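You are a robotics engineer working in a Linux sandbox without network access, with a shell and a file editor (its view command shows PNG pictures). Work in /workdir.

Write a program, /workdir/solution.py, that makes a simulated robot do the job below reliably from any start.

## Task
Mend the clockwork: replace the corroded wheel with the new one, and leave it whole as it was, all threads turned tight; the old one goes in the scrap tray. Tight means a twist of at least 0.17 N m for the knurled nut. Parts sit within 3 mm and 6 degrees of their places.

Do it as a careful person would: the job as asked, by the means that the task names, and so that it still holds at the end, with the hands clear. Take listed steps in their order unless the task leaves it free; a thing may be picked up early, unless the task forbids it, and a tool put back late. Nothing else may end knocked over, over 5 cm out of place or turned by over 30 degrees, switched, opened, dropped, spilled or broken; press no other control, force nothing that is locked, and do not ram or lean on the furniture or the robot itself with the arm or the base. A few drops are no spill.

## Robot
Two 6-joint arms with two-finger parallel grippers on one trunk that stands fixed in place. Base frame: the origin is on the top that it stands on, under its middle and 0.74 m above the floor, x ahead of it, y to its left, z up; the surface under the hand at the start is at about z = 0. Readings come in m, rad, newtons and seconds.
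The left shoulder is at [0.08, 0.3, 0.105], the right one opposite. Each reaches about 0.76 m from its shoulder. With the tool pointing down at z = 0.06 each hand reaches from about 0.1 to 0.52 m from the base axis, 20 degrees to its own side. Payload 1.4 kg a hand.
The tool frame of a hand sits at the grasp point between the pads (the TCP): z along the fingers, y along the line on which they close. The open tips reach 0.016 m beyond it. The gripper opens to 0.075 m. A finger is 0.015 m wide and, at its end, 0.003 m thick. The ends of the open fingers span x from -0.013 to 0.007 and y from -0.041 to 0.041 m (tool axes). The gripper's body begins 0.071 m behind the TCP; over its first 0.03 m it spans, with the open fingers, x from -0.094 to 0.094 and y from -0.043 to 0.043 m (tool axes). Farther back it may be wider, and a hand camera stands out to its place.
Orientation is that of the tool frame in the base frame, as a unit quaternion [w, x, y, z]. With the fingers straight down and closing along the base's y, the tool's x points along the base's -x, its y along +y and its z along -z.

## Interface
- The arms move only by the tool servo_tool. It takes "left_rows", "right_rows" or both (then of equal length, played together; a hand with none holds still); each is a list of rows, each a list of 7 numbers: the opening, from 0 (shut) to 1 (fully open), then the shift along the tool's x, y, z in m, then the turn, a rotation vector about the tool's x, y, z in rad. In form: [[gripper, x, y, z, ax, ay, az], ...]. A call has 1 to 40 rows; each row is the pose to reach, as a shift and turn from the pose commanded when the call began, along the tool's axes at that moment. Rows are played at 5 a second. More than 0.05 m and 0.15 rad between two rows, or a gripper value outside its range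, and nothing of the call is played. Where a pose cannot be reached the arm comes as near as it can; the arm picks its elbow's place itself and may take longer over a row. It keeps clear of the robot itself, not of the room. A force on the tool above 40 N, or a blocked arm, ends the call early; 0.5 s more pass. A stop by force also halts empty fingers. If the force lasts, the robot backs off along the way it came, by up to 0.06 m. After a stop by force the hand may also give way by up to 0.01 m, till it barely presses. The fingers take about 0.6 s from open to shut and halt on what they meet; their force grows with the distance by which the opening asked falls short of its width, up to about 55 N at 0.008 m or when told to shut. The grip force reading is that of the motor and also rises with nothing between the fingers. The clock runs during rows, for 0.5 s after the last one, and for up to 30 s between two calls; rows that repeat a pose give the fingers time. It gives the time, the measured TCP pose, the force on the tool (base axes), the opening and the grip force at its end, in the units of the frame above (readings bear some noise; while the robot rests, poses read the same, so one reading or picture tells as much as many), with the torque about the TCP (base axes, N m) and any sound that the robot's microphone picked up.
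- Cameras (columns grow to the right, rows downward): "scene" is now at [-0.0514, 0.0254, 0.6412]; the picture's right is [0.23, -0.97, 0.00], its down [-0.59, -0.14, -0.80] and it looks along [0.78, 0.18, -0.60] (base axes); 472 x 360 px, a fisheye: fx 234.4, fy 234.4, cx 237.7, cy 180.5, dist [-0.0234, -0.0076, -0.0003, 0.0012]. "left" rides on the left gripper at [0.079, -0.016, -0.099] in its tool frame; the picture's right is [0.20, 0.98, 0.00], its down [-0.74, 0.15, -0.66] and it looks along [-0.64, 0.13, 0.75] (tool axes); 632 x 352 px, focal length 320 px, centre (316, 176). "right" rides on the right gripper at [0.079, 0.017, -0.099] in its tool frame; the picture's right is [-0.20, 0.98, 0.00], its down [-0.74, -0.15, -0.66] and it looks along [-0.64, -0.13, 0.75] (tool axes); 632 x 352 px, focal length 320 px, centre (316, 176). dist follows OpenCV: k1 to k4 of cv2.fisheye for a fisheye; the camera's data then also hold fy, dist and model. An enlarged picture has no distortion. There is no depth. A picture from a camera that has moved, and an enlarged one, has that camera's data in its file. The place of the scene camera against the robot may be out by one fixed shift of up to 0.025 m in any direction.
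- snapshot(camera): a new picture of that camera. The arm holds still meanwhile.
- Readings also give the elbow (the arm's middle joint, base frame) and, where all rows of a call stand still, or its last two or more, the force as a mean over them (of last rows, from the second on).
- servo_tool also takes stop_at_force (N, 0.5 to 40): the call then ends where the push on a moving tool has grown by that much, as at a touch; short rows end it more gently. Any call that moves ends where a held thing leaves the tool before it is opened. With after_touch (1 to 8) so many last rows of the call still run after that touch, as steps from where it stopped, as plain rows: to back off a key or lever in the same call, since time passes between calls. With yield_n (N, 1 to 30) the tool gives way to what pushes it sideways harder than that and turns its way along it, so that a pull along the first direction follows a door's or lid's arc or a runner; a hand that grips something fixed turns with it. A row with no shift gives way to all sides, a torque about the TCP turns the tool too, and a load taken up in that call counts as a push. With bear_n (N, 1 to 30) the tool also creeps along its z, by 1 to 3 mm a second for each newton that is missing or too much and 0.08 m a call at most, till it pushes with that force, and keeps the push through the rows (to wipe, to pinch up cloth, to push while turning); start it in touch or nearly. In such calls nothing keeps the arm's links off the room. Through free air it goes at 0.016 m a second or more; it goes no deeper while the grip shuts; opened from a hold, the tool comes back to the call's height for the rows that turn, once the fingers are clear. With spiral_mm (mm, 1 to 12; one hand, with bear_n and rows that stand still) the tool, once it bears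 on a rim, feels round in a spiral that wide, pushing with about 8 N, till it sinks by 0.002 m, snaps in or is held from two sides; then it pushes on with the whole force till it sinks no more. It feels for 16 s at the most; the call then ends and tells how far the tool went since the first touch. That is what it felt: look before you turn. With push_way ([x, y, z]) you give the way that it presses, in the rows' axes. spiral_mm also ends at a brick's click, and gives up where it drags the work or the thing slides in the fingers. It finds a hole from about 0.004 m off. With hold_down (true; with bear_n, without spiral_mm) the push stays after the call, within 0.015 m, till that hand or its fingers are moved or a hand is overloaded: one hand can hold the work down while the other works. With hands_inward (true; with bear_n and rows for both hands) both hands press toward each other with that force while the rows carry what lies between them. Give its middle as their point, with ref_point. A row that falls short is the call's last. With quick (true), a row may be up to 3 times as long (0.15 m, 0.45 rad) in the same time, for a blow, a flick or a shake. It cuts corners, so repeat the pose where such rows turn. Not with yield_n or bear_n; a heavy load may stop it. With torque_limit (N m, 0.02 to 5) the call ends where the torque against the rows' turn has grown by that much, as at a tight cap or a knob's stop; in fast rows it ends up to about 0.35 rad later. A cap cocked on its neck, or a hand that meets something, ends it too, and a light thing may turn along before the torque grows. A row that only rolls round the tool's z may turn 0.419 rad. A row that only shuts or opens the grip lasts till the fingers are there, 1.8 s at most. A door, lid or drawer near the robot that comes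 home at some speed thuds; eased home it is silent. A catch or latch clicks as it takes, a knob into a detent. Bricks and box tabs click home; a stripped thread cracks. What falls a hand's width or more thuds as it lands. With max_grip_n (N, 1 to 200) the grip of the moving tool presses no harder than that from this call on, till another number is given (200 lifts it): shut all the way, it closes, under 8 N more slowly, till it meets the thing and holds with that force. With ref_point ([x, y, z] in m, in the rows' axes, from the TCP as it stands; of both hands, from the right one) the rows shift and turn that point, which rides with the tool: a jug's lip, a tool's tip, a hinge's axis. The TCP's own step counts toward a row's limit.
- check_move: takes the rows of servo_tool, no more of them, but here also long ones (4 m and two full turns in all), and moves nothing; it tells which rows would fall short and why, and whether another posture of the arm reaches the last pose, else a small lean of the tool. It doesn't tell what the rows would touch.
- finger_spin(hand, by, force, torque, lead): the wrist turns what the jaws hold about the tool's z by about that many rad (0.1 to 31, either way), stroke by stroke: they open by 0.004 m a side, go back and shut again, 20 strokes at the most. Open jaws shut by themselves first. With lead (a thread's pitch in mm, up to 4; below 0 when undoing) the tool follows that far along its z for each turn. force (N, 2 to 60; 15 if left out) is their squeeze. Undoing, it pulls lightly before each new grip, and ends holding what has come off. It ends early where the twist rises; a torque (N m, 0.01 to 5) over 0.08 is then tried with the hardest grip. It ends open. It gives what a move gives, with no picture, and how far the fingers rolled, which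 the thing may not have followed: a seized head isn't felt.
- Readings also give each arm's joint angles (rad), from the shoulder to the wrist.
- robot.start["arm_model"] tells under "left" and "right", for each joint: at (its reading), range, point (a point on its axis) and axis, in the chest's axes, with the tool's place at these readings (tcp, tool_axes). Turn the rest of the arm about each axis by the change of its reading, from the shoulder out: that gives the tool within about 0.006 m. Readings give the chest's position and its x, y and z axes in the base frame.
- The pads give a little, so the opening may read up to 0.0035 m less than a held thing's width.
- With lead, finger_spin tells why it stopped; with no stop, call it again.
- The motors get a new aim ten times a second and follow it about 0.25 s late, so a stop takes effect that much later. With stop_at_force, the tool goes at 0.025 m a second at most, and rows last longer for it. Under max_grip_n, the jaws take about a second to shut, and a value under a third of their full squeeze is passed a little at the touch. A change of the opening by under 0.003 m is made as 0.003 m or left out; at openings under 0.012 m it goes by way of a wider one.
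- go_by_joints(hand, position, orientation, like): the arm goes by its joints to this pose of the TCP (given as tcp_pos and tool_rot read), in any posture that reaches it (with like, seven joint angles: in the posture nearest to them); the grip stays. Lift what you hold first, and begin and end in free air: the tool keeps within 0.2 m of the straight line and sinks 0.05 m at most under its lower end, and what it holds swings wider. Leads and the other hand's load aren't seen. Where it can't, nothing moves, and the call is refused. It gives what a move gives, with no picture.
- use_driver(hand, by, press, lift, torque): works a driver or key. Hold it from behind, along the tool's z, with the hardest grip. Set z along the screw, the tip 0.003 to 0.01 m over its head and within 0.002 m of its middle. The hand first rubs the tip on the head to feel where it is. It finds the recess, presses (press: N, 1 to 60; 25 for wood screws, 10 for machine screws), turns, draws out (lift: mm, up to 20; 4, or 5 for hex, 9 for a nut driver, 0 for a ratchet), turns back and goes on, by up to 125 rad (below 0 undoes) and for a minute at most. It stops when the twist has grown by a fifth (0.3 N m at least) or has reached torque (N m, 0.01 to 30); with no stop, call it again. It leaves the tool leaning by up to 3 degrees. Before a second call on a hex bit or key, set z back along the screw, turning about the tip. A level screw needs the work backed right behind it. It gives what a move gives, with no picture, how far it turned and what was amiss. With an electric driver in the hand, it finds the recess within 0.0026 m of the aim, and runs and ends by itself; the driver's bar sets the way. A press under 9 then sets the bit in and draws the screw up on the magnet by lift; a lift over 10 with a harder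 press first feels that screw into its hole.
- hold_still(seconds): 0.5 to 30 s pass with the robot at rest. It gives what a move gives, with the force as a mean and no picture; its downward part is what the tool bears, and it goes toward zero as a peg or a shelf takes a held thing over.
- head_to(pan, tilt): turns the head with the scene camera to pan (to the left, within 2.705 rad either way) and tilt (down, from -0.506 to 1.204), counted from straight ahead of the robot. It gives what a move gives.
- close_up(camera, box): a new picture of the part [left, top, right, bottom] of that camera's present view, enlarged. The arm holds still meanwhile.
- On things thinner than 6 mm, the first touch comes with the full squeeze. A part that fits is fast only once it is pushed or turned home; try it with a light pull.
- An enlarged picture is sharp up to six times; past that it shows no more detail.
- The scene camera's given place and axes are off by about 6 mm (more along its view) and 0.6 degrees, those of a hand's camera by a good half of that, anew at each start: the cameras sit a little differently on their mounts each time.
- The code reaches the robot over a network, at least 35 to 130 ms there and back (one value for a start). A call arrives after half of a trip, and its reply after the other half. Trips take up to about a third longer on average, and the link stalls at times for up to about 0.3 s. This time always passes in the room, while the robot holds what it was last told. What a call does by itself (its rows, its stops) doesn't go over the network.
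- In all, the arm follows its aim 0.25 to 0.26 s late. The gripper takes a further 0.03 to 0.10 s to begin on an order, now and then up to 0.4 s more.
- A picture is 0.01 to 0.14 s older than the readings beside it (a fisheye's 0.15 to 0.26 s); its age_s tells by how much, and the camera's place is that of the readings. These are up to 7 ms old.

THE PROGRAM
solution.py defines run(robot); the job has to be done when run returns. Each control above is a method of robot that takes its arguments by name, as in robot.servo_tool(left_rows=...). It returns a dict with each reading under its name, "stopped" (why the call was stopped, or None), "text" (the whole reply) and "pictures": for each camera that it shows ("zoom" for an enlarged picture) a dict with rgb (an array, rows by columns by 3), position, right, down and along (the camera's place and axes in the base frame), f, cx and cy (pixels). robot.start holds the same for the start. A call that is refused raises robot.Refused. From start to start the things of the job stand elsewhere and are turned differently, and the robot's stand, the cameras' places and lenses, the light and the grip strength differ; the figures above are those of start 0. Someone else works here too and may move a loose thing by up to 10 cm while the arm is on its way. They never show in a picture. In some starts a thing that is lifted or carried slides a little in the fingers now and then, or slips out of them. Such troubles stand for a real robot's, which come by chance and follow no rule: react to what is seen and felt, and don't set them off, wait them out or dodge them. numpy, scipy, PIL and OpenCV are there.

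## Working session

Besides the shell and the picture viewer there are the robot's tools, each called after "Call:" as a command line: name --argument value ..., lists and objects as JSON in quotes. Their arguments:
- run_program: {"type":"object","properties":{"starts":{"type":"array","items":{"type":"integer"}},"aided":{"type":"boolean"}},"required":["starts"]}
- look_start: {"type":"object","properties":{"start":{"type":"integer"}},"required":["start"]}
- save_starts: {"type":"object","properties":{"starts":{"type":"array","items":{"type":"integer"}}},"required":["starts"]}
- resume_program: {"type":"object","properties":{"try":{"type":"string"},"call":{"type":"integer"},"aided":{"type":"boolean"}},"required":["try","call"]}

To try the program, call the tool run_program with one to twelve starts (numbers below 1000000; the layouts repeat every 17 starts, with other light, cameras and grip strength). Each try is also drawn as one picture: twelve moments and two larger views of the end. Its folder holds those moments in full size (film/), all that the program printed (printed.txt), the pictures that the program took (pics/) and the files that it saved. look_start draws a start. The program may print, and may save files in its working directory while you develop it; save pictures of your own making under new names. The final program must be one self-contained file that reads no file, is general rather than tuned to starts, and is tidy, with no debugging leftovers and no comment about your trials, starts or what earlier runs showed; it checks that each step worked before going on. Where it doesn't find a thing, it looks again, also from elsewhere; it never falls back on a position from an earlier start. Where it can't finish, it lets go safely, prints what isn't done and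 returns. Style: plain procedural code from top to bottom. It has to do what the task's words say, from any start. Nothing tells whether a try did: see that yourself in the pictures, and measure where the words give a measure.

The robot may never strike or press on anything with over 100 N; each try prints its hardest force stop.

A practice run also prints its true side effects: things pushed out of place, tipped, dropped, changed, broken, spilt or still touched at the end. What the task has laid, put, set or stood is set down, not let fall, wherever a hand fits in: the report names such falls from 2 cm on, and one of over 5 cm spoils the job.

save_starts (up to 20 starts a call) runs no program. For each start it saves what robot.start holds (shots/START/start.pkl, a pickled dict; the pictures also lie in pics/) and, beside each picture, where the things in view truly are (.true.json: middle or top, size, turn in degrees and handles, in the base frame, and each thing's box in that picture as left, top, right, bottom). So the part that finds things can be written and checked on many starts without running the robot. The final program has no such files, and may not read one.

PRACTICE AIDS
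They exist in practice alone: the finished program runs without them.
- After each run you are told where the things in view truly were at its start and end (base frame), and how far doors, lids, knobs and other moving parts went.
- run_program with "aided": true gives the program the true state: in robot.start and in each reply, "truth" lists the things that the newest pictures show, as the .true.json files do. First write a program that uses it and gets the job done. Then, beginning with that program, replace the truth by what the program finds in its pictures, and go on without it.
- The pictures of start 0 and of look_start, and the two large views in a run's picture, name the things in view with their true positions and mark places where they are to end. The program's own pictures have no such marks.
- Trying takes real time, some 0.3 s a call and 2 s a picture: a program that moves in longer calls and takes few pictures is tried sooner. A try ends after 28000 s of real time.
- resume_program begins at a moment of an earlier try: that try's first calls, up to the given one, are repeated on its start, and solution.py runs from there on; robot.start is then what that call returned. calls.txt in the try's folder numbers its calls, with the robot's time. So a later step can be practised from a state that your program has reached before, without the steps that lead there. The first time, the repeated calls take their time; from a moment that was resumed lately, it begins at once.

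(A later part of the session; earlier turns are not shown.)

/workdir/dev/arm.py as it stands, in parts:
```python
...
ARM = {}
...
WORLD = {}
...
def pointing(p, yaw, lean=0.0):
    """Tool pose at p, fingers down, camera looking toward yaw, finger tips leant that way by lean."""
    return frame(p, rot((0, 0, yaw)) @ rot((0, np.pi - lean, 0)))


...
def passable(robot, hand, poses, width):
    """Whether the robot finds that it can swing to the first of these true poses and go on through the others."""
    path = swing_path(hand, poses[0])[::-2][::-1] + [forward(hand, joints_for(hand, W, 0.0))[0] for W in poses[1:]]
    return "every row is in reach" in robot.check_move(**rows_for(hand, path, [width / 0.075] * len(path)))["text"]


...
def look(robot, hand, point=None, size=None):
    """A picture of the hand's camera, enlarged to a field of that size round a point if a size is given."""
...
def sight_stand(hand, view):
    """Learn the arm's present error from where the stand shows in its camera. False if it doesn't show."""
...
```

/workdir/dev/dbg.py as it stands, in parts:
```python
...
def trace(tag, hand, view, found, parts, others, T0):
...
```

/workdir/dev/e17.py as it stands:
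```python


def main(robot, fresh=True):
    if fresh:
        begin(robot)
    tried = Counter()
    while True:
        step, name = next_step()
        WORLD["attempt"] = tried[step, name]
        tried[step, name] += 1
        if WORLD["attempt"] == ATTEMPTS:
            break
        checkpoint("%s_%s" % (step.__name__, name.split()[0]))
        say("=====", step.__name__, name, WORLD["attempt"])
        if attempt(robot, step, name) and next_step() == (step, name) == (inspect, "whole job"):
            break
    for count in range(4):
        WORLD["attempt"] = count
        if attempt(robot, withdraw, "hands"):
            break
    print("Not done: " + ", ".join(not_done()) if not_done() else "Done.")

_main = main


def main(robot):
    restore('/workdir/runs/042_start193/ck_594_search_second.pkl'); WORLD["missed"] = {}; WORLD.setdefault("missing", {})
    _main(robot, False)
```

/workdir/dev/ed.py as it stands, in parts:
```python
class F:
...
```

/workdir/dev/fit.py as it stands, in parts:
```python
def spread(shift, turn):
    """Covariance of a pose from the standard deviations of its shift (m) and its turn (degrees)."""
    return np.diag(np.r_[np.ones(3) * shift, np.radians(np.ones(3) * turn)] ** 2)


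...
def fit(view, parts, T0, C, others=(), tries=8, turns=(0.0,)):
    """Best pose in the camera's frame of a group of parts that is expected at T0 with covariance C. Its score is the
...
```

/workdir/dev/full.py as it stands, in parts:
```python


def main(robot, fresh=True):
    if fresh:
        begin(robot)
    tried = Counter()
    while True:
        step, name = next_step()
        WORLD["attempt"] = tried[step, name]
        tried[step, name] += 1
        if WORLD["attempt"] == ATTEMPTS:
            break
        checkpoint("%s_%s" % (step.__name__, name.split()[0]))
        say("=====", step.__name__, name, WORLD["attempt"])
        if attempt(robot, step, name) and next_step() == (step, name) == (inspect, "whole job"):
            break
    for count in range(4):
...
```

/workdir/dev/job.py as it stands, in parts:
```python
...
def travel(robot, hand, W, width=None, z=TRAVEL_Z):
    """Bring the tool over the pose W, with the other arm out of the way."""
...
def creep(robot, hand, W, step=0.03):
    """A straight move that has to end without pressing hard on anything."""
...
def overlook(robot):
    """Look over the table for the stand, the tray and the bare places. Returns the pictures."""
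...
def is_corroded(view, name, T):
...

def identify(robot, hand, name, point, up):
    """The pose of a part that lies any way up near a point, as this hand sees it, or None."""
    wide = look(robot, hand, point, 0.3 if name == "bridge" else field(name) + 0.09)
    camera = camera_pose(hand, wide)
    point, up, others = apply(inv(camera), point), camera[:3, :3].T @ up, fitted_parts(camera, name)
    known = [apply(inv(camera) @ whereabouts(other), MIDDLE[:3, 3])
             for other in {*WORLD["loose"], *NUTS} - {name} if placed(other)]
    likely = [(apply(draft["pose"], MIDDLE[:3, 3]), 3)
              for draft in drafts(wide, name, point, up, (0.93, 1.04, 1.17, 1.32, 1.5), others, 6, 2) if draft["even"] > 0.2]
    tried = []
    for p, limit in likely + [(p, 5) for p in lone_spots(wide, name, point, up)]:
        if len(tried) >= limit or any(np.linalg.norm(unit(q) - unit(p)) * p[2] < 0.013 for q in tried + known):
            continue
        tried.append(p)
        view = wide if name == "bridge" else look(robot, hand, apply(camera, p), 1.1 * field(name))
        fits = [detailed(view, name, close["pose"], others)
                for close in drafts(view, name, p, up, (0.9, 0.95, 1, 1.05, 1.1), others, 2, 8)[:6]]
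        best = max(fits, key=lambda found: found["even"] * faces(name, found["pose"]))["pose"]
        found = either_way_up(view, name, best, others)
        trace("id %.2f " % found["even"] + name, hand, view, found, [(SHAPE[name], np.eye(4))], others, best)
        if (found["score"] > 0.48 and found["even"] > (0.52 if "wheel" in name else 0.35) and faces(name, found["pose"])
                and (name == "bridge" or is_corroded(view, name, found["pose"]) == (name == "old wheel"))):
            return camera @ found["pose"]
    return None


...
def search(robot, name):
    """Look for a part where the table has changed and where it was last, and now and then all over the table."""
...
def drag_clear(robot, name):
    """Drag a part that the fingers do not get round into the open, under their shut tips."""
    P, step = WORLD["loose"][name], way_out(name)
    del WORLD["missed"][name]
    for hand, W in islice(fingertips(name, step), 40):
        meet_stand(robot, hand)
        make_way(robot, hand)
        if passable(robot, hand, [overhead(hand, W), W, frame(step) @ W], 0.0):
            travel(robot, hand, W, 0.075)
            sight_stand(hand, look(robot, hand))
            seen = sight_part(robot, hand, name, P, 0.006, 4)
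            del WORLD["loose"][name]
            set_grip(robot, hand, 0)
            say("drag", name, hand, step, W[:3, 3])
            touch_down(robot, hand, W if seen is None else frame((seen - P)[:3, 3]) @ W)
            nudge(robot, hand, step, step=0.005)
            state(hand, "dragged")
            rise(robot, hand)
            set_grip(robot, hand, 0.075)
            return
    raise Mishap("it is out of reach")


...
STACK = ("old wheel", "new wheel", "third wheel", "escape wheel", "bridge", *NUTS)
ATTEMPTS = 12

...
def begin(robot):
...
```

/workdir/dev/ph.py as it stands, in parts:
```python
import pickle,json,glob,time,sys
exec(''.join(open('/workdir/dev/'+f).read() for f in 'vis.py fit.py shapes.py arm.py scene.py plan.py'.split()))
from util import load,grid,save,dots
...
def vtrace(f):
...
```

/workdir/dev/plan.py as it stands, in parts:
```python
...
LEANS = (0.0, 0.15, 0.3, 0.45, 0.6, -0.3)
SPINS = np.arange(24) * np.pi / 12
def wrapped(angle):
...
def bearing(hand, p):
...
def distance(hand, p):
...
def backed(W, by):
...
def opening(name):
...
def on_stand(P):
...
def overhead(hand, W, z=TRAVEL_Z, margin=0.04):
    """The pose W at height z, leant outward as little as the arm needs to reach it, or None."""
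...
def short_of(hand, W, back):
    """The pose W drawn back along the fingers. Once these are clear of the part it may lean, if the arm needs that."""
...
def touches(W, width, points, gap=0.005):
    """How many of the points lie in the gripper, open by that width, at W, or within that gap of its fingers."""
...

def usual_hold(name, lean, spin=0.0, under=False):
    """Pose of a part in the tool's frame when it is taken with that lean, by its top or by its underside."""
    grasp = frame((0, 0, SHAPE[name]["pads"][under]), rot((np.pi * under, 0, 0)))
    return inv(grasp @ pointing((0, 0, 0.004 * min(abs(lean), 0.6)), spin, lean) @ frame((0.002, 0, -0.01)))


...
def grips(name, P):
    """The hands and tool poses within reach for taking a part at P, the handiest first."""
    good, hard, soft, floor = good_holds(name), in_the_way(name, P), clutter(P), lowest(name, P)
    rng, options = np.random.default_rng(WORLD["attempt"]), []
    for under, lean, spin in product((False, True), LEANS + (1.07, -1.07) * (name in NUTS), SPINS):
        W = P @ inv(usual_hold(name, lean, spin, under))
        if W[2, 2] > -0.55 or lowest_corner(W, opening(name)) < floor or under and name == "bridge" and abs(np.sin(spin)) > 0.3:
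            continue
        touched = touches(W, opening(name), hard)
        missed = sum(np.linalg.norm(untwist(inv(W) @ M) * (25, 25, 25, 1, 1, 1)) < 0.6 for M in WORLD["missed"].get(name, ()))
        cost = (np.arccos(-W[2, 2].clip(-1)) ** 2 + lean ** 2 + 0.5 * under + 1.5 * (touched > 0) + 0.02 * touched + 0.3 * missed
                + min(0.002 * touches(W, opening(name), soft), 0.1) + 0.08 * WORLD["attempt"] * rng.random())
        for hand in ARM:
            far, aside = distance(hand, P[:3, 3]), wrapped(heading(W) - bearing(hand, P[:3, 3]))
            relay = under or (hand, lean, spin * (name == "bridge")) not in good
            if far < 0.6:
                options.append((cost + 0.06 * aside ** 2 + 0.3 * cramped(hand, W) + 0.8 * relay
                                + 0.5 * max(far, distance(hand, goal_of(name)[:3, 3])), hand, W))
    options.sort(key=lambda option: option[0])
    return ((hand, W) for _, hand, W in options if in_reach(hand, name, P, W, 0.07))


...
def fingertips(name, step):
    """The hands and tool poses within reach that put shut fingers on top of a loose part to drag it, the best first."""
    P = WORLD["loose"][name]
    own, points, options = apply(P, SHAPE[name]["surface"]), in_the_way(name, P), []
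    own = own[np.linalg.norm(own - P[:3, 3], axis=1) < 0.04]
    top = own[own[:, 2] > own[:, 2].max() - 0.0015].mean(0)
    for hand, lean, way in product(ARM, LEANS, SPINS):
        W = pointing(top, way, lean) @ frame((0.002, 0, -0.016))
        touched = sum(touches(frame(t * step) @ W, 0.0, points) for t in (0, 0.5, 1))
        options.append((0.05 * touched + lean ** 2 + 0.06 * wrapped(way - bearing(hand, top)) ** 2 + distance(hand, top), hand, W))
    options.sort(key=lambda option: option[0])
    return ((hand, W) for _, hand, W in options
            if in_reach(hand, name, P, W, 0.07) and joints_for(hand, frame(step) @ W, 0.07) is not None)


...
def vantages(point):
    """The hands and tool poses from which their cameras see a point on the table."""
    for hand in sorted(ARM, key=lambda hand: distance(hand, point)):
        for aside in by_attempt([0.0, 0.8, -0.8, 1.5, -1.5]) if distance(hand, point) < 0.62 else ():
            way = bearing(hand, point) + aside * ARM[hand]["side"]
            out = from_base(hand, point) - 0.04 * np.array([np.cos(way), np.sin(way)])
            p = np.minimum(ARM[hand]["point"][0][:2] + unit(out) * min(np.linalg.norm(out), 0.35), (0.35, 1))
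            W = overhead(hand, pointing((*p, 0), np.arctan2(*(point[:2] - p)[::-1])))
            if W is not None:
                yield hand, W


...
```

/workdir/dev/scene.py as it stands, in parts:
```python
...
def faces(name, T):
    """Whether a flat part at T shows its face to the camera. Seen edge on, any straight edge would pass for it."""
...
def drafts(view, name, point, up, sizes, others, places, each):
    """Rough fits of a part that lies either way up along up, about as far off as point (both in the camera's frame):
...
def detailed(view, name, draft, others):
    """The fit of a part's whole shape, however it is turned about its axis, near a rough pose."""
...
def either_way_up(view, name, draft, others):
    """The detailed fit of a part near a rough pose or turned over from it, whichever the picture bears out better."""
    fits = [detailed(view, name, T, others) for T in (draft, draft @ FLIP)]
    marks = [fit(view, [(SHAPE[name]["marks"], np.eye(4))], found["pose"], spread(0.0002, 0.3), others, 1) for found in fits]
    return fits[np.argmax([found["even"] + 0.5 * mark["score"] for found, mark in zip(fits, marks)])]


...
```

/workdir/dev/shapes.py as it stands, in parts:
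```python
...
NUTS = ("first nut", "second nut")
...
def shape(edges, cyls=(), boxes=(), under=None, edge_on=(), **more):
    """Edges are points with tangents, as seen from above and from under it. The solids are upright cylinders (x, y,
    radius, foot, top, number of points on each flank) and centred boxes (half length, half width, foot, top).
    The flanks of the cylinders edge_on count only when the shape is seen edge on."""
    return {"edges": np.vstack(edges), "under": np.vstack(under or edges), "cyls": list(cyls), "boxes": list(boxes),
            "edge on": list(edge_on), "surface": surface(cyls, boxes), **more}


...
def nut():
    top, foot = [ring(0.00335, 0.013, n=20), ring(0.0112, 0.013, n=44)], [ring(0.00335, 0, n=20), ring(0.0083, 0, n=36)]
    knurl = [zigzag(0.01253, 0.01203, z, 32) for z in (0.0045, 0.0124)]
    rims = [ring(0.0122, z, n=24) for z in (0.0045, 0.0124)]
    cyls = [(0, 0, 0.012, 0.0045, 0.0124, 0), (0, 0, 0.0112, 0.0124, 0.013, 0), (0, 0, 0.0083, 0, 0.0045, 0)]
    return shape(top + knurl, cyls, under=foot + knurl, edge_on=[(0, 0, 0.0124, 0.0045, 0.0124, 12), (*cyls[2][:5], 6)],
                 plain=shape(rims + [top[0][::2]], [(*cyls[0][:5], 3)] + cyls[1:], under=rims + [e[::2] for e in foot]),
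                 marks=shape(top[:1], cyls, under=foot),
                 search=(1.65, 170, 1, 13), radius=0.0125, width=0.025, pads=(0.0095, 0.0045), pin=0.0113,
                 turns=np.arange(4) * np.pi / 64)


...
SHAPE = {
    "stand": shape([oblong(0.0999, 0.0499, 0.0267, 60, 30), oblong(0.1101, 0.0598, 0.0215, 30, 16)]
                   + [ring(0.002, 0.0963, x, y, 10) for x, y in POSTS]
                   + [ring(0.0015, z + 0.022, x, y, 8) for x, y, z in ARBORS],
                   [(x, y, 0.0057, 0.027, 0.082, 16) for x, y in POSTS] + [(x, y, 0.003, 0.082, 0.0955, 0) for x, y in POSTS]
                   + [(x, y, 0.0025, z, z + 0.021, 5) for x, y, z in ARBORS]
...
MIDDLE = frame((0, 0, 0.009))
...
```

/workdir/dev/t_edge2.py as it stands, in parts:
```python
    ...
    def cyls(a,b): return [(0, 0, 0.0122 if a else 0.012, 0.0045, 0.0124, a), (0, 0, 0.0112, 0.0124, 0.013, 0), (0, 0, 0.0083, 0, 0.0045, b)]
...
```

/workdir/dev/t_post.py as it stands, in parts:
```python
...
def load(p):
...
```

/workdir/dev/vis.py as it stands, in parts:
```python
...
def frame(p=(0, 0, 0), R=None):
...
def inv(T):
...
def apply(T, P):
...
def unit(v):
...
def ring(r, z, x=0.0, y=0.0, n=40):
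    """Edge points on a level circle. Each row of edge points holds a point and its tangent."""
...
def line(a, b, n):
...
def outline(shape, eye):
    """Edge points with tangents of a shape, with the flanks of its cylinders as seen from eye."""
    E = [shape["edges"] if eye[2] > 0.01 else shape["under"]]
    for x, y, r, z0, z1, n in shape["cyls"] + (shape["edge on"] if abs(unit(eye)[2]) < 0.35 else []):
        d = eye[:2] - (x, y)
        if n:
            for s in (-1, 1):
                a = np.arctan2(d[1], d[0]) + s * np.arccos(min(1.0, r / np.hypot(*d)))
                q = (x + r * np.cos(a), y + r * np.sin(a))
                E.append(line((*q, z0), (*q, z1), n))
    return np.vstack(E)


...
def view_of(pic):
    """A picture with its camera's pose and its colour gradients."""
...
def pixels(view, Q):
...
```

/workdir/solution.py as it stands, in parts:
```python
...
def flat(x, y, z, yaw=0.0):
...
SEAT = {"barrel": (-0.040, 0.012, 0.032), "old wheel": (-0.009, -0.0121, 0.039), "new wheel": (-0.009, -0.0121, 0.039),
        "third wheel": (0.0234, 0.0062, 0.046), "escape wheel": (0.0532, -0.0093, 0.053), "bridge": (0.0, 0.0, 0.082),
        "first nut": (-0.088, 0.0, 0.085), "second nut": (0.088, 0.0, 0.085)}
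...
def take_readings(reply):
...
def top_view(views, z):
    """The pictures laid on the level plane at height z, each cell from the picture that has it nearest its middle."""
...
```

View /workdir/pics/m.png

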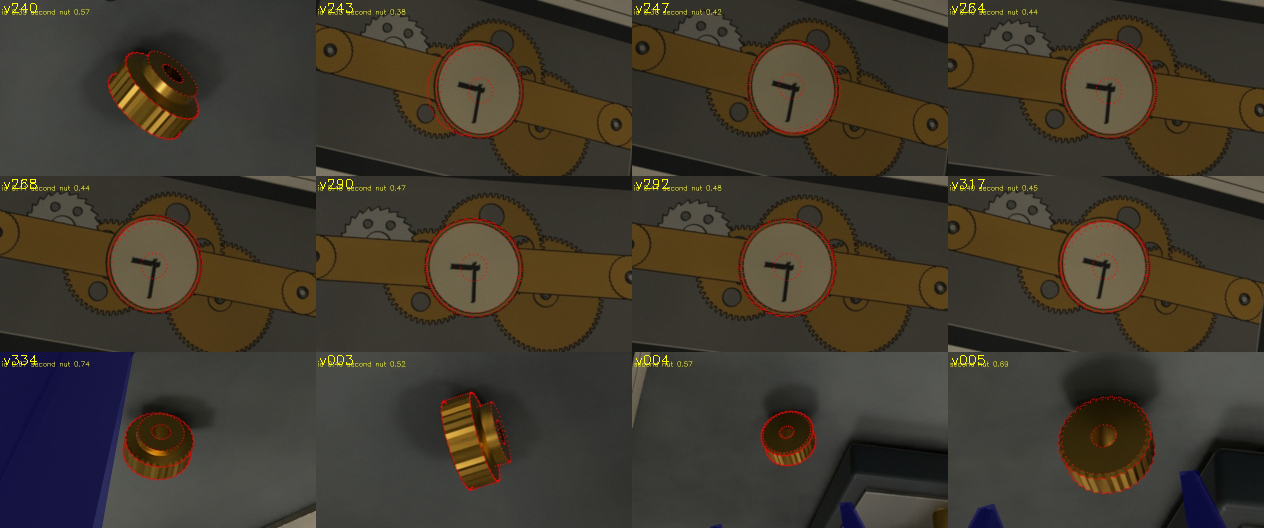

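```bash
cd /workdir/dev; cat > t_post3.py <<'E'
from ph import *
from PIL import Image
import re,os
name='first nut'
def ridges():
    a=np.arange(64)*np.pi/32; r=np.resize((0.01253,0.01203),64)
    return [line((x,y,0.0055),(x,y,0.0115),2) for x,y in zip(r*np.cos(a),r*np.sin(a))]
cy=SHAPE[name]['cyls']
RID=shape(ridges(),cy); HOLE=shape([ring(0.00335,0.013,n=20)],cy,under=[ring(0.00335,0,n=20)])
def marks(view,T):
    r=fit(view,[(RID,np.eye(4))],T,spread(0.0001,(0.3,0.3,1)),(),1,SHAPE[name]['turns'])
    h=fit(view,[(HOLE,np.eye(4))],T,spread(0.0002,0.3),(),1)
    u=np.round(pixels(view,apply(T,ring(0.008,0.008)[:,:3]))).astype(int); u=np.clip(u,0,np.array(view['free'].shape[::-1])-1)
    c=np.median(view['rgb'][u[:,1],u[:,0]],0)
    return 'eye %.2f ridges %.2f/%d hole %.2f/%d rgb %s g/r %.2f b/r %.2f'%(unit(inv(T)[:3,3])[2],r['score'],r['count'],h['score'],h['count'],c.astype(int),c[1]/c[0],c[2]/c[0])
if sys.argv[1]=='a':
  for tr in sorted(glob.glob('/workdir/runs/04[23]*/trace.txt')):
    for l in open(tr):
        m=re.search(r'(v\d+) id (\S+) \w+ nut \w+ s (\S+)',l)
        if m and float(m[2])>0.33 and float(m[3])>0.42:
            d=vtrace(tr[:-9]+m[1]+'.pkl'); print(tr[14:26],m[1],m[2],m[3],marks(d['v'],d['found']['pose']),flush=True)
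else:
  R='/workdir/runs/044_start205/pics/'
  for n in [469,828,1124]+list(range(640,830)):
    f=R+'%d_zoom'%n
    if not os.path.exists(f+'.json'): continue
    d=json.load(open(f+'.json'))
    if d['f']<1400 or d['position'][2]>0.4: continue
    d['rgb']=np.array(Image.open(f+'.png').convert('RGB')); view=view_of(d); cam=view['pose']; up=cam[2,:3]
    ray=np.r_[((316,176)-view['c'])/view['f'],1]; p=ray*(0.015-cam[2,3])/(up@ray)
    fits=[detailed(view,name,c['pose'],()) for c in drafts(view,name,p,up,(0.9,0.95,1,1.05,1.1),(),2,8)[:6]]
    f=either_way_up(view,name,max(fits,key=lambda f:f['even'])['pose'],())
    print(n,'%.2f %.2f'%(f['even'],f['score']),marks(view,f['pose']) if f['score']>0.35 else '',flush=True)
E
(OMP_NUM_THREADS=1 timeout 400 python3 t_post3.py b > /tmp/b.txt 2>&1 &) ; OMP_NUM_THREADS=1 python3 t_post3.py a; sleep 150; awk 'NF>3' /tmp/b.txt; wc -l /tmp/b.txt
```

```text
042_start190 v026 0.81 0.87 eye 0.90 ridges 0.57/78 hole 0.97/20 rgb [145 104  34] g/r 0.71 b/r 0.24
042_start191 v013 0.81 0.89 eye 0.89 ridges 0.53/78 hole 0.98/20 rgb [233 187  74] g/r 0.80 b/r 0.32
042_start191 v178 0.63 0.72 eye -0.89 ridges 0.46/80 hole 0.84/20 rgb [165 122  48] g/r 0.74 b/r 0.29
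042_start191 v185 0.78 0.80 eye 0.93 ridges 0.34/82 hole 0.99/20 rgb [172 133  49] g/r 0.78 b/r 0.29
042_start192 v013 0.70 0.76 eye -0.84 ridges 0.51/77 hole 0.93/20 rgb [87 60 17] g/r 0.69 b/r 0.19
042_start192 v191 0.80 0.85 eye 0.90 ridges 0.59/79 hole 0.95/20 rgb [92 61 15] g/r 0.66 b/r 0.16
042_start192 v223 0.65 0.68 eye 0.93 ridges 0.32/80 hole 0.87/20 rgb [61 46 12] g/r 0.75 b/r 0.20
042_start193 v026 0.69 0.75 eye -0.88 ridges 0.49/80 hole 0.97/20 rgb [91 63 19] g/r 0.70 b/r 0.21
042_start193 v155 0.63 0.67 eye 0.93 ridges 0.30/81 hole 0.84/20 rgb [79 58 18] g/r 0.73 b/r 0.23
042_start193 v189 0.74 0.81 eye 0.90 ridges 0.50/80 hole 0.48/20 rgb [255 255 187] g/r 1.00 b/r 0.73
042_start193 v240 0.39 0.57 eye -0.38 ridges 0.67/74 hole 0.89/20 rgb [94 69 19] g/r 0.74 b/r 0.20
042_start193 v264 0.40 0.44 eye 0.99 ridges 0.27/96 hole 0.00/20 rgb [106  97  72] g/r 0.92 b/r 0.68
042_start193 v267 0.36 0.43 eye 1.00 ridges 0.01/118 hole 0.00/20 rgb [103  93  69] g/r 0.90 b/r 0.67
042_start193 v268 0.41 0.44 eye 0.99 ridges 0.27/99 hole 0.01/20 rgb [105  96  71] g/r 0.91 b/r 0.68
042_start193 v290 0.45 0.47 eye 1.00 ridges 0.30/115 hole 0.00/20 rgb [110 100  74] g/r 0.91 b/r 0.68
042_start193 v291 0.39 0.44 eye 1.00 ridges 0.01/102 hole 0.00/20 rgb [120 109  81] g/r 0.91 b/r 0.68
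042_start193 v292 0.44 0.48 eye 1.00 ridges 0.30/115 hole 0.02/20 rgb [105  96  71] g/r 0.91 b/r 0.68
042_start193 v294 0.39 0.45 eye 0.99 ridges 0.27/101 hole 0.00/20 rgb [111 102  76] g/r 0.91 b/r 0.68
042_start193 v317 0.40 0.45 eye 1.00 ridges 0.24/116 hole 0.01/20 rgb [112 102  76] g/r 0.91 b/r 0.68
042_start193 v334 0.67 0.74 eye -0.79 ridges 0.63/76 hole 0.86/20 rgb [51 38  9] g/r 0.74 b/r 0.17
042_start193 v339 0.68 0.74 eye 0.87 ridges 0.42/77 hole 0.81/20 rgb [92 66 17] g/r 0.72 b/r 0.19
042_start195 v013 0.72 0.79 eye -0.88 ridges 0.48/77 hole 0.99/20 rgb [104  76  33] g/r 0.73 b/r 0.32
042_start195 v149 0.77 0.85 eye 0.89 ridges 0.65/79 hole 0.98/20 rgb [236 178  69] g/r 0.76 b/r 0.29
042_start195 v225 0.70 0.72 eye 0.91 ridges 0.32/77 hole 0.89/20 rgb [165 123  46] g/r 0.74 b/r 0.28
042_start196 v024 0.83 0.87 eye 0.88 ridges 0.55/77 hole 0.99/20 rgb [128  92  27] g/r 0.72 b/r 0.21
042_start198 v200 0.34 0.68 eye 0.02 ridges 0.11/74 hole 0.84/20 rgb [88 51 29] g/r 0.59 b/r 0.34
042_start198 v228 0.44 0.45 eye 0.05 ridges 0.20/74 hole 1.00/20 rgb [74 67 58] g/r 0.90 b/r 0.78
042_start198 v249 0.45 0.49 eye 1.00 ridges 0.28/117 hole 0.00/20 rgb [150 130  96] g/r 0.87 b/r 0.64
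042_start198 v258 0.36 0.72 eye 0.02 ridges 0.07/67 hole 0.94/20 rgb [94 62 40] g/r 0.66 b/r 0.43
042_start198 v349 0.34 0.43 eye 1.00 ridges 0.28/115 hole 0.00/20 rgb [145 125  92] g/r 0.87 b/r 0.63
042_start198 v446 0.44 0.71 eye 0.05 ridges 0.02/74 hole 0.51/20 rgb [139 124  93] g/r 0.89 b/r 0.67
042_start199 v021 0.77 0.84 eye 0.90 ridges 0.57/79 hole 0.88/20 rgb [160 120  40] g/r 0.75 b/r 0.25
042_start199 v033 0.71 0.80 eye 0.89 ridges 0.50/78 hole 0.63/20 rgb [227 168  58] g/r 0.74 b/r 0.26
042_start199 v207 0.68 0.77 eye -0.89 ridges 0.49/78 hole 0.96/20 rgb [140 104  35] g/r 0.74 b/r 0.25
042_start199 v214 0.60 0.64 eye 0.91 ridges 0.42/78 hole 0.83/20 rgb [124  87  29] g/r 0.70 b/r 0.23
043_start193 v003 0.40 0.52 eye -0.13 ridges 0.58/74 hole 0.73/20 rgb [115  84  26] g/r 0.73 b/r 0.23
043_start193 v012 0.73 0.82 eye 0.89 ridges 0.47/77 hole 0.72/20 rgb [142 103  35] g/r 0.73 b/r 0.25
828 0.34 0.55 eye 0.05 ridges 0.12/69 hole 0.85/20 rgb [28 11  4] g/r 0.39 b/r 0.14
1124 0.31 0.56 eye 0.04 ridges 0.09/76 hole 0.82/20 rgb [51 32 17] g/r 0.63 b/r 0.33
660 0.28 0.38 eye 0.04 ridges 0.08/74 hole 0.85/20 rgb [28 25 18] g/r 0.89 b/r 0.64
667 0.28 0.36 eye 0.70 ridges 0.12/74 hole 0.32/20 rgb [85 36  0] g/r 0.43 b/r 0.00
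697 0.07 0.41 eye 0.04 ridges 0.04/74 hole 0.84/20 rgb [91 66 13] g/r 0.73 b/r 0.15
721 0.29 0.49 eye 0.02 ridges 0.13/74 hole 0.89/20 rgb [17 17 13] g/r 1.00 b/r 0.76
763 0.33 0.38 eye 0.88 ridges 0.13/78 hole 0.27/20 rgb [82 39  1] g/r 0.48 b/r 0.01
764 0.27 0.36 eye 0.56 ridges 0.20/36 hole 0.17/20 rgb [71 32  0] g/r 0.46 b/r 0.00
765 0.26 0.42 eye 0.64 ridges 0.08/75 hole 0.11/20 rgb [94 49  0] g/r 0.52 b/r 0.00
770 0.28 0.35 eye 0.85 ridges 0.09/76 hole 0.18/20 rgb [94 43  1] g/r 0.46 b/r 0.01
790 0.12 0.45 eye 0.07 ridges 0.13/74 hole 0.86/20 rgb [83 72 45] g/r 0.87 b/r 0.54
801 0.36 0.37 eye -0.00 ridges 0.19/74 hole 1.00/20 rgb [37 23 12] g/r 0.64 b/r 0.34
805 0.16 0.62 eye 0.02 ridges 0.07/76 hole 0.28/20 rgb [59 39 25] g/r 0.66 b/r 0.42
806 0.21 0.46 eye 0.02 ridges 0.09/72 hole 0.00/20 rgb [58 25 22] g/r 0.44 b/r 0.38
807 0.22 0.45 eye 0.24 ridges 0.18/58 hole 0.30/20 rgb [16  8  3] g/r 0.50 b/r 0.19
811 0.28 0.45 eye 0.03 ridges 0.08/74 hole 1.00/20 rgb [138 128 103] g/r 0.93 b/r 0.75
42 /tmp/b.txt
```

```bash
cd /workdir/dev; cat ed.py; python3 - <<'E'
from ed import F
F('vis.py').rep('''    E = [shape["edges"] if eye[2] > 0.01 else shape["under"]]
    for x, y, r, z0, z1, n in shape["cyls"] + (shape["edge on"] if abs(unit(eye)[2]) < 0.35 else []):
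''','''    E = [shape["edges"] if eye[2] > 0.01 else shape["under"]] + (shape["edge on"] if abs(unit(eye)[2]) < 0.42 else [])
    for x, y, r, z0, z1, n in shape["cyls"]:
''')
F('shapes.py').rep('The flanks of the cylinders edge_on count only when the shape is seen edge on.','The edges edge_on count only when the shape is seen edge on.')
F('shapes.py').rep('''    return shape(top + knurl, cyls, under=foot + knurl, edge_on=[(0, 0, 0.0124, 0.0045, 0.0124, 12), (*cyls[2][:5], 6)],
''','''    ridges = [line((r * np.cos(a), r * np.sin(a), 0.005), (r * np.cos(a), r * np.sin(a), 0.012), 2)
              for a, r in zip(np.arange(64) * np.pi / 32, np.resize((0.01253, 0.01203), 64))]
    return shape(top + knurl, cyls, under=foot + knurl, edge_on=ridges,
''')
F('shapes.py').rep('marks=shape(top[:1], cyls, under=foot),','marks=shape(top[:1], cyls, under=foot, edge_on=ridges),')
F('scene.py').rep('''    marks = [fit(view, [(SHAPE[name]["marks"], np.eye(4))], found["pose"], spread(0.0002, 0.3), others, 1) for found in fits]
    return fits[np.argmax([found["even"] + 0.5 * mark["score"] for found, mark in zip(fits, marks)])]
''','''    for found in fits:
        found["marks"] = fit(view, [(SHAPE[name]["marks"], np.eye(4))], found["pose"], spread(0.0002, 0.3), others, 1)["score"]
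    return max(fits, key=lambda found: found["even"] + 0.5 * found["marks"])
''')
F('job.py').rep('''        if (found["score"] > 0.48 and found["even"] > (0.52 if "wheel" in name else 0.35) and faces(name, found["pose"])
                and (name == "bridge" or is_corroded(view, name, found["pose"]) == (name == "old wheel"))):
            return camera @ found["pose"]
''','''        if convincing(view, name, found):
            return camera @ found["pose"]
''')
F('job.py').rep('''def identify(robot, hand, name, point, up):
''','''def convincing(view, name, found):
    """Whether a fit is good enough to tell a part from the other things on the table."""
    if found["score"] <= 0.48 or found["even"] <= 0.35 or not faces(name, found["pose"]):
        return False
    if name in NUTS:
        return found["marks"] > 0.4
    return name == "bridge" or found["even"] > 0.52 and is_corroded(view, name, found["pose"]) == (name == "old wheel")


def identify(robot, hand, name, point, up):
''')
F('job.py').rep('trace("id %.2f " % found["even"] + name,','trace("id %.2f %.2f " % (found["even"], found["marks"]) + name,')
F('plan.py').rep('''            W = overhead(hand, pointing((*p, 0), np.arctan2(*(point[:2] - p)[::-1])))
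''','''            p = unit(p) * max(np.linalg.norm(p), 0.16)
            W = overhead(hand, pointing((*p, 0), np.arctan2(*(point[:2] - p)[::-1])))
''')
F('plan.py').rep('''def usual_hold(name, lean, spin=0.0, under=False):
''','''def crowding(W):
    """How much nearer to the trunk than it should the gripper's body comes at W."""
    return max(0.125 - np.linalg.norm(backed(W, 0.1)[:2, 3]), 0.0)


def usual_hold(name, lean, spin=0.0, under=False):
''')
F('plan.py').rep('''                + min(0.002 * touches(W, opening(name), soft), 0.1) + 0.08 * WORLD["attempt"] * rng.random())
''','''                + min(0.002 * touches(W, opening(name), soft), 0.1) + 30 * crowding(W) + 0.08 * WORLD["attempt"] * rng.random())
''')
F('plan.py').rep('''    for hand, lean, way in product(ARM, LEANS, SPINS):
''','''    for hand, lean, way in product(ARM, LEANS + (0.75,), SPINS):
''')
F('plan.py').rep('''        options.append((0.05 * touched + lean ** 2 + 0.06 * wrapped(way - bearing(hand, top)) ** 2 + distance(hand, top), hand, W))
''','''        aside = wrapped(way - bearing(hand, top))
        options.append((0.05 * touched + 30 * crowding(W) + lean ** 2 + 0.06 * aside ** 2 + distance(hand, top), hand, W))
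''')
F('job.py').rep('''        if passable(robot, hand, [overhead(hand, W), W, frame(step) @ W], 0.0):
            travel(robot, hand, W, 0.075)
            sight_stand(hand, look(robot, hand))
''','''        if passable(robot, hand, [overhead(hand, W), W, frame(step) @ W], 0.0):
            travel(robot, hand, W, 0.075 if on_stand(P) else opening(name))
            if on_stand(P):
                sight_stand(hand, look(robot, hand))
            else:
                creep(robot, hand, short_of(hand, W, 0.06))
''')
E
cat > t_post4.py <<'E'
from ph import *
from PIL import Image
import re,os
name='first nut'
def close(view,p,up):
    fits=[detailed(view,name,c['pose'],()) for c in drafts(view,name,p,up,(0.9,0.95,1,1.05,1.1),(),2,8)[:6]]
    return either_way_up(view,name,max(fits,key=lambda f:f['even'])['pose'],())
def rep(f): return 'even %.2f score %.2f marks %.2f eye %.2f %s'%(f['even'],f['score'],f['marks'],unit(inv(f['pose'])[:3,3])[2],'YES' if f['score']>.48 and f['even']>.35 and f['marks']>.4 else '')
if sys.argv[1]=='a':
  for r,n in [('042_start193',240),('043_start193',3),('042_start193',189),('042_start193',334),('042_start199',33),('042_start199',214),('042_start192',223),('042_start193',292),('042_start198',200),('042_start198',249),('042_start198',258),('042_start198',446)]:
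    d=vtrace('/workdir/runs/%s/v%03d.pkl'%(r,n)); v=d['v']
    print(r,n,rep(close(v,apply(d['found']['pose'],MIDDLE[:3,3]),v['pose'][2,:3])),flush=True)
  for n in (4,5,6,7,8,9):
    d=vtrace('/workdir/runs/043_start193/v%03d.pkl'%n); f=fit(d['v'],[(SHAPE[name],np.eye(4))],d['found']['pose'],spread(.001,2),(),6,SHAPE[name]['turns']); print(n,'%.2f %.2f'%(d['found']['score'],f['score']),unit(inv(f['pose'])[:3,3])[2])
else:
  R='/workdir/runs/044_start205/pics/'
  for n in [469,828,1124,660,721,790,801,805,806,807,811]:
    f=R+'%d_zoom'%n
    d=json.load(open(f+'.json'))
    d['rgb']=np.array(Image.open(f+'.png').convert('RGB')); view=view_of(d); cam=view['pose']; up=cam[2,:3]
    for h in ((0.015,0.02,0.028,0.035) if n==469 else (0.015,)):
        ray=np.r_[((316,176)-view['c'])/view['f'],1]; p=ray*(h-cam[2,3])/(up@ray)
        print(n,h,rep(close(view,p,up)),flush=True)
E
(OMP_NUM_THREADS=1 python3 t_post4.py b > /tmp/b.txt 2>&1 &) ; OMP_NUM_THREADS=1 python3 t_post4.py a; sleep 10; cat /tmp/b.txt
```

```text
class F:
    def __init__(s,n): s.n='/workdir/dev/'+n; s.s=open(s.n).read()
    def rep(s,a,b):
        assert s.s.count(a)==1,(s.n,s.s.count(a),a)
        s.s=s.s.replace(a,b); s.save()
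    def cut(s,a,b,new):
        i=s.s.index(a); j=s.s.index(b,i+1) if b else len(s.s); s.s=s.s[:i]+new+s.s[j:]; s.save()
    def save(s): open(s.n,'w').write(s.s)
042_start193 240 even 0.53 score 0.59 marks 0.76 eye -0.38 YES
043_start193 3 even 0.45 score 0.52 marks 0.67 eye -0.13 YES
042_start193 189 even 0.74 score 0.81 marks 0.48 eye 0.90 YES
042_start193 334 even 0.67 score 0.74 marks 0.64 eye -0.79 YES
042_start199 33 even 0.70 score 0.80 marks 0.63 eye 0.89 YES
042_start199 214 even 0.60 score 0.64 marks 0.84 eye 0.91 YES
042_start192 223 even 0.64 score 0.68 marks 0.91 eye 0.93 YES
042_start193 292 even 0.43 score 0.48 marks 0.01 eye 1.00 
042_start198 200 even 0.21 score 0.25 marks 0.16 eye 0.22 
042_start198 249 even 0.48 score 0.51 marks 0.00 eye 1.00 
042_start198 258 even 0.02 score 0.08 marks 0.06 eye -0.20 
042_start198 446 even 0.08 score 0.30 marks 0.21 eye 0.02 
4 0.57 0.57 0.7874858195788744
5 0.69 0.68 0.8467115826408314
6 0.73 0.73 0.8741304091184142
7 0.75 0.75 0.9095150817933955
8 0.83 0.82 0.9062083385071861
9 0.80 0.80 0.910858188444816
469 0.015 even 0.21 score 0.23 marks 0.11 eye 0.64 
469 0.02 even 0.22 score 0.23 marks 0.23 eye -0.71 
469 0.028 even 0.17 score 0.20 marks 0.14 eye -0.93 
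469 0.035 even 0.17 score 0.20 marks 0.12 eye -0.93 
828 0.015 even 0.25 score 0.54 marks 0.41 eye 0.02 
1124 0.015 even 0.13 score 0.50 marks 0.11 eye 0.03 
660 0.015 even 0.20 score 0.22 marks 0.18 eye 0.38 
721 0.015 even 0.15 score 0.42 marks 0.30 eye 0.02 
790 0.015 even 0.12 score 0.16 marks 0.18 eye -0.31 
801 0.015 even 0.20 score 0.33 marks 0.54 eye -0.00 
805 0.015 even 0.13 score 0.47 marks 0.17 eye 0.04 
806 0.015 even 0.14 score 0.18 marks 0.14 eye 0.34 
807 0.015 even 0.17 score 0.33 marks 0.22 eye -0.24 
811 0.015 even 0.13 score 0.18 marks 0.21 eye -0.24 
```

Call:
save_starts --starts '[205]'

```text
shots/205: start.pkl, pics/000_scene.true.json, pics/000_right.true.json, pics/000_left.true.json
```

```bash
cd /workdir/dev; cat > e19.py <<'E'

_main = main


def main(robot):
    import json
    now, robot.start = robot.start, pickle.load(open("/workdir/shots/205/start.pkl", "rb"))
    begin(robot)
    take_readings(now)
    for hand, a in ARM.items():
        a["aim"] = a["read"]; a["grip"] = min(a["width"] / 0.075, 1.0)
    WORLD["fitted"] = {n: frame(SEAT[n]) for n in ("barrel", "new wheel", "third wheel", "escape wheel", "bridge")}
    overlook(robot)
    def ld(n):
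        f = "/workdir/runs/044_start205/pics/%03d_zoom" % n
        d = json.load(open(f + ".json")); d["rgb"] = cv2.imread(f + ".png")[:, :, ::-1].copy()
        v = view_of(d); v["pose"] = WORLD["head"] @ v["pose"]; return v
    WORLD["at first"] = top_view([ld(n) for n in range(8, 14)], 0.008)
    WORLD["done"].add("old wheel")
    WORLD["loose"] = {"old wheel": flat(0.454, 0.38, 0.004), "second nut": flat(0.254, 0.049, 0)}
    WORLD["last seen"] = {"first nut": np.array([0.33, 0.2, 0.13]), "second nut": np.array([0.254, 0.049, 0])}
    _main(robot, False)
E
sed -i 's/^ATTEMPTS = 12/ATTEMPTS = 12/' job.py; cat full.py e19.py > e17.py; ./mk e17.py; sed -i 's/^ATTEMPTS = 12/ATTEMPTS = 7/' ../solution.py
```

```text
(no output)
```

Call:
resume_program --try "044_start205" --call 386

```text
start 205: the program ran to its end; ended at 819 s after 376 calls; force stops 0; side effects: none; picture: runs/047_start205/film.png
truly, at the start (base frame, m): movement stand middle [0.367, 0.141, 0.048], turned -86.0 degrees; spring barrel middle [0.377, 0.181, 0.043], turned -86.0 degrees; third wheel middle [0.375, 0.118, 0.059], turned -86.0 degrees; escape wheel middle [0.361, 0.087, 0.066], turned -86.0 degrees; new wheel middle [0.198, -0.023, 0.013], turned 52.0 degrees; dial bridge middle [0.367, 0.141, 0.09], turned -86.0 degrees; knurled nut middle [0.362, 0.229, 0.091], turned -86.0 degrees; knurled nut middle [0.373, 0.053, 0.091], turned -86.0 degrees; corroded wheel middle [0.355, 0.149, 0.052], turned -86.0 degrees; movement scrap top [0.445, 0.38, 0.004], turned -90.0 degrees; scrap tray middle [0.445, 0.38, 0.011], turned -90.0 degrees; lens board middle [0.35, -0.41, 0.037], turned 0.0 degrees; card carrier middle [0.44, -0.41, 0.029], turned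 0.0 degrees; peg board middle [0.33, -0.175, 0.012], turned -90.0 degrees; eye hood middle [0.249, -0.41, 0.031], turned 0.0 degrees; dinner candle middle [0.45, 0.55, 0.038], turned -90.0 degrees
truly, at the end (base frame, m): movement stand middle [0.367, 0.141, 0.048], turned -86.0 degrees; spring barrel middle [0.377, 0.181, 0.043], turned -86.0 degrees; third wheel middle [0.375, 0.118, 0.059], turned -76.0 degrees; escape wheel middle [0.362, 0.087, 0.066], turned 40.0 degrees; new wheel middle [0.355, 0.149, 0.052], turned 94.0 degrees; dial bridge middle [0.367, 0.141, 0.09], turned -86.0 degrees; knurled nut middle [0.04, 0.042, 0.012], turned -126.0 degrees; knurled nut middle [0.256, 0.058, 0.007], turned 140.0 degrees; corroded wheel middle [0.447, 0.387, 0.017], turned -48.0 degrees; movement scrap top [0.445, 0.38, 0.004], turned -90.0 degrees; dividing fin middle [0.24, -0.55, 0.03], turned -90.0 degrees; eye hood middle [0.249, -0.41, 0.031], turned 0.0 degrees; short candle cup middle [0.34, 0.565, 0.018], turned -90.0 degrees; lens board middle [0.35, -0.41, 0.037], turned 0.0 degrees; dinner candle middle [0.45, 0.55, 0.038], turned -90.0 degrees; card carrier middle [0.44, -0.41, 0.029], turned 0.0 degrees
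first nut: it is not where it was
first nut: it is nowhere to be seen
first nut: it is nowhere to be seen
first nut: it is out of reach
first nut: it is out of reach
first nut: it is out of reach
first nut: it is out of reach
first nut: it is out of reach
first nut: it is out of reach
first nut: it is out of reach
first nut: it is out of reach
first nut: it is out of reach
first nut: it is out of reach
first nut: it is out of reach
Not done: first nut, second nut
```

```bash
cd /workdir; grep -v "audit\|head stand" runs/047_start205/trace.txt | cut -c1-215 | awk '{k=$3 $4 $5 $6 $7 $8 $9 $10 $11; if ($3=="check_move" && last=="check_move") {c++; next} if (c) print "   ... +" c " check_moves"; c=0; last=$3; print}' | head -90
```

```text
[11 426s] ===== search first nut 0
[20 433s] search first nut last [0.33 0.2  0.13] suspects [[0.383, 0.158], [0.426, 0.25], [0.438, 0.049], [0.034, 0.041]]
[22 441s] v003 stand left s 0.57 n 737 d [-1.4  5.8 -0.4] [ 3.7 -1.6 -1.2]
[23 441s] check_move every row is in reach
   ... +1 check_moves
[29 450s] v004 id 0.42 0.66 first nut left s 0.49 n 65 d [ 0.2  0.  -0. ] [ 0.6 -0.3  3.5]
[29 450s] found first nut [ 0.4138  0.2116 -0.0026  0.7907  0.8367  1.6568] stand [ 0.3637  0.1305  0.      0.      0.     -1.5196] tray [0.4472 0.3704]
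[29 450s] ===== park first nut 0
[30 450s] check_move every row is in reach
[30 450s] take first nut left [ 0.0084 -0.      0.0157 -1.8024 -1.383   1.0682] aside 0.32
[33 459s] v005 first nut  s 0.55 n 348 d [ -6.6 -11.6   1.9] [ 4.2 -6.2  1.1]
[35 464s] v006 first nut  s 0.33 n 341 d [-0.3  3.7 -3.5] [ 1.  -2.5  7.9]
[35 464s] MISHAP first nut it is not where it was
[38 472s] ===== search first nut 1
[47 473s] search first nut last [ 0.4227  0.2075 -0.0119] suspects [[0.383, 0.158], [0.217, 0.59], [0.426, 0.25], [0.439, 0.05], [0.257, 0.55], [0.129, 0.63], [0.034, 0.041], [0.391, 0.102]]
[48 473s] check_move every row is in reach
   ... +3 check_moves
[60 498s] v008 id 0.12 0.14 first nut left s 0.17 n 301 d [ 0.3  0.5 -0.1] [0.5 0.3 1.3]
[61 498s] check_move every row is in reach
[64 510s] v009 id 0.24 0.32 first nut left s 0.25 n 258 d [-0.  -0.   0.7] [-0.  -0.   0.6]
[65 510s] v010 id 0.27 0.14 first nut left s 0.29 n 262 d [ 0.2  0.1 -0.5] [-0.1 -0.  10.9]
[66 510s] v011 id 0.21 0.12 first nut left s 0.27 n 270 d [-0.1 -0.1 16.5] [-179.6   -0.3   -0.8]
[67 510s] v012 id 0.24 0.21 first nut left s 0.29 n 200 d [-0.2 -0.2 -0.2] [-0.4  0.2  0.6]
[68 510s] check_move left hand would fall short: row 9 (row 9: joint 4, 6 at its end (1 is at the shoulder); short by 0.052 m and 4.189 rad; another posture of the arm reaches the last pose)
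   ... +2 check_moves
[73 539s] v013 id 0.08 0.14 first nut left s 0.20 n 257 d [ 2.9  2.5 18.9] [-179.3   14.3    3.4]
[74 539s] check_move every row is in reach
[77 554s] v014 id 0.35 0.19 first nut left s 0.39 n 257 d [ 0.1  0.2 -0.1] [ 0.7 -0.5  0.3]
[78 554s] v015 id 0.25 0.12 first nut left s 0.32 n 261 d [-0.1  0.4 -0.4] [1.  0.6 2. ]
[79 554s] check_move every row is in reach
[82 571s] v016 id 0.29 0.08 first nut left s 0.30 n 192 d [-0.  -0.2  2.3] [ 0.8 -0.4 10.8]
[83 571s] check_move every row is in reach
[86 587s] v017 id 0.10 0.23 first nut left s 0.25 n 237 d [0.4 1.2 0.6] [-0.1 -0.1 -0.1]
[87 587s] v018 id 0.15 0.36 first nut left s 0.31 n 264 d [ 0.1 -1.8 -0.1] [ 0.4 -0.5  0.1]
[87 587s] MISHAP first nut it is nowhere to be seen
[89 605s] ===== search first nut 2
[98 606s] search first nut last [ 0.4227  0.2075 -0.0119] suspects [[0.383, 0.158], [0.22, 0.59], [0.426, 0.25], [0.438, 0.05], [0.257, 0.546], [0.126, 0.633], [0.034, 0.041]]
[99 606s] check_move every row is in reach
[102 616s] v020 id 0.23 0.36 first nut left s 0.25 n 245 d [-0.4 -1.3 -0. ] [-0.2 -0.   0.8]
[103 616s] check_move every row is in reach
   ... +1 check_moves
[109 632s] v021 id 0.06 0.16 first nut left s 0.14 n 228 d [-0.6 -0.2 18.5] [-179.7    6.3    0.5]
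[110 632s] v022 id 0.32 0.01 first nut left s 0.46 n 259 d [-0.1  0.8  0.5] [ 0.1 -0.2  0.4]
[111 632s] v023 id 0.15 0.12 first nut left s 0.21 n 184 d [-0.1  0.1  0. ] [-0.2 -0.   0.5]
[112 632s] check_move every row is in reach
[115 646s] v024 id 0.25 0.12 first nut left s 0.30 n 244 d [ 0.2  1.1 18.1] [-179.2    1.8   -0.3]
[116 646s] v025 id 0.31 0.15 first nut left s 0.34 n 258 d [ 0.  -0.3  0.2] [-1.3  0.2  5.7]
[117 646s] v026 id 0.24 0.12 first nut left s 0.29 n 262 d [-0.1  0.3 -0.7] [-0.5 -1.3  6.7]
[118 646s] v027 id 0.21 0.10 first nut left s 0.25 n 238 d [ 0.1 -1.  -2.2] [-0.5 -0.3  0.8]
[119 646s] check_move every row is in reach
[122 662s] v028 id 0.21 0.29 first nut left s 0.24 n 266 d [-0.1 -0.2 -0.1] [ 0.3 -0.1  0.9]
[123 662s] v029 id 0.06 0.15 first nut left s 0.22 n 302 d [-0.   2.6  0.6] [-0.9 -1.3  4.9]
[124 662s] check_move every row is in reach
[127 676s] v030 id 0.27 0.19 first nut left s 0.30 n 254 d [-0.1  0.   0. ] [-0.1  0.7 -0.3]
[128 676s] v031 id 0.29 0.02 first nut left s 0.30 n 258 d [ 0.1 -0.   0.1] [-0.4 -0.3  9.5]
[129 676s] v032 id 0.25 0.08 first nut left s 0.36 n 198 d [-0.5 -0.8 -0.9] [-0.1  1.  -0.8]
[130 676s] check_move every row is in reach
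[133 687s] v033 id 0.20 0.06 first nut left s 0.23 n 251 d [-0.3 -0.2 17.5] [179.6   1.2  -1.2]
[134 687s] v034 id 0.29 0.24 first nut left s 0.32 n 211 d [0.  0.1 1. ] [ 0.4 -0.2  2.2]
[135 687s] check_move every row is in reach
[138 699s] v035 id 0.02 0.07 first nut left s 0.15 n 258 d [-0.3  0.9 18.4] [179.9   0.3  -2.8]
[139 699s] v036 id 0.13 0.28 first nut left s 0.26 n 254 d [-0.9 -1.2  0.2] [-0.7 -0.8  1.3]
[139 699s] MISHAP first nut it is nowhere to be seen
[141 709s] ===== search first nut 3
[150 710s] search first nut last [ 0.4227  0.2075 -0.0119] suspects [[0.383, 0.158], [0.22, 0.59], [0.426, 0.25], [0.438, 0.049], [0.257, 0.546], [0.126, 0.633], [0.034, 0.041], [0.182, 0.631]]
[151 710s] check_move every row is in reach
   ... +2 check_moves
[160 729s] v038 id 0.10 0.03 first nut left s 0.23 n 266 d [ 0.1  1.6 -1.6] [-1.   2.4  0.4]
[161 729s] check_move every row is in reach
[164 741s] v039 id 0.24 0.25 first nut left s 0.27 n 252 d [ 0.6 -0.3 19.3] [-177.9    6.6   -1.2]
[165 741s] v040 id 0.19 0.34 first nut left s 0.24 n 252 d [0.1 0.  0.4] [ 0.2 -0.3  9.7]
[166 741s] v041 id 0.26 0.10 first nut left s 0.30 n 208 d [0.2 0.1 0.1] [ 0.6 -1.1  0.8]
[167 741s] v042 id 0.17 0.07 first nut left s 0.20 n 264 d [-0.1  0.1 21.1] [179.  -16.3   0.9]
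[168 741s] check_move left hand would fall short: row 10 (row 10: joint 6 at its end (1 is at the shoulder); short by 0.06 m and 4.695 rad; another posture of the arm reaches the last pose)
   ... +4 check_moves
[175 769s] v043 stand right s 0.60 n 754 d [-9.4  9.4  1.7] [ 1.4 -0.1 -0.6]
[176 769s] check_move right hand would fall short: row 8 (row 8: joint 6 at its end (1 is at the shoulder); short by 0.013 m and 1.99 rad; another posture of the arm reaches the last pose)
   ... +1 check_moves
[180 776s] v044 id 0.48 0.80 first nut right s 0.57 n 240 d [-0.1  0.3 -0.3] [-0.1  0.1 11.4]
[180 776s] found first nut [ 0.0388  0.029   0.0163  0.6577 -1.6793 -1.517 ] stand [ 0.3637  0.1305  0.      0.      0.     -1.5196] tray [0.4472 0.3704]
[180 776s] ===== put_back first nut 0
[182 793s] check_move left hand would fall short: row 10, 11, 12 (row 10: the arm would meet the robot's body; short by 0.037 m and 0.105 rad; no clear posture reaches the last pose from here)
   ... +4 check_moves
[186 793s] MISHAP first nut it is out of reach
[186 793s] ===== drag_clear first nut 0
[187 793s] check_move left hand would fall short: row 9, 11, 12 (row 9: joint 6 at its end (1 is at the shoulder); short by 0.05 m and 3.595 rad; no clear posture reaches the last pose from here; it does with the to
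   ... +39 check_moves
[226 793s] MISHAP first nut it is out of reach
[226 793s] ===== put_back first nut 1
[227 793s] check_move left hand would fall short: row 10, 11, 12 (row 10: the arm would meet the robot's body; short by 0.037 m and 0.105 rad; no clear posture reaches the last pose from here)
```

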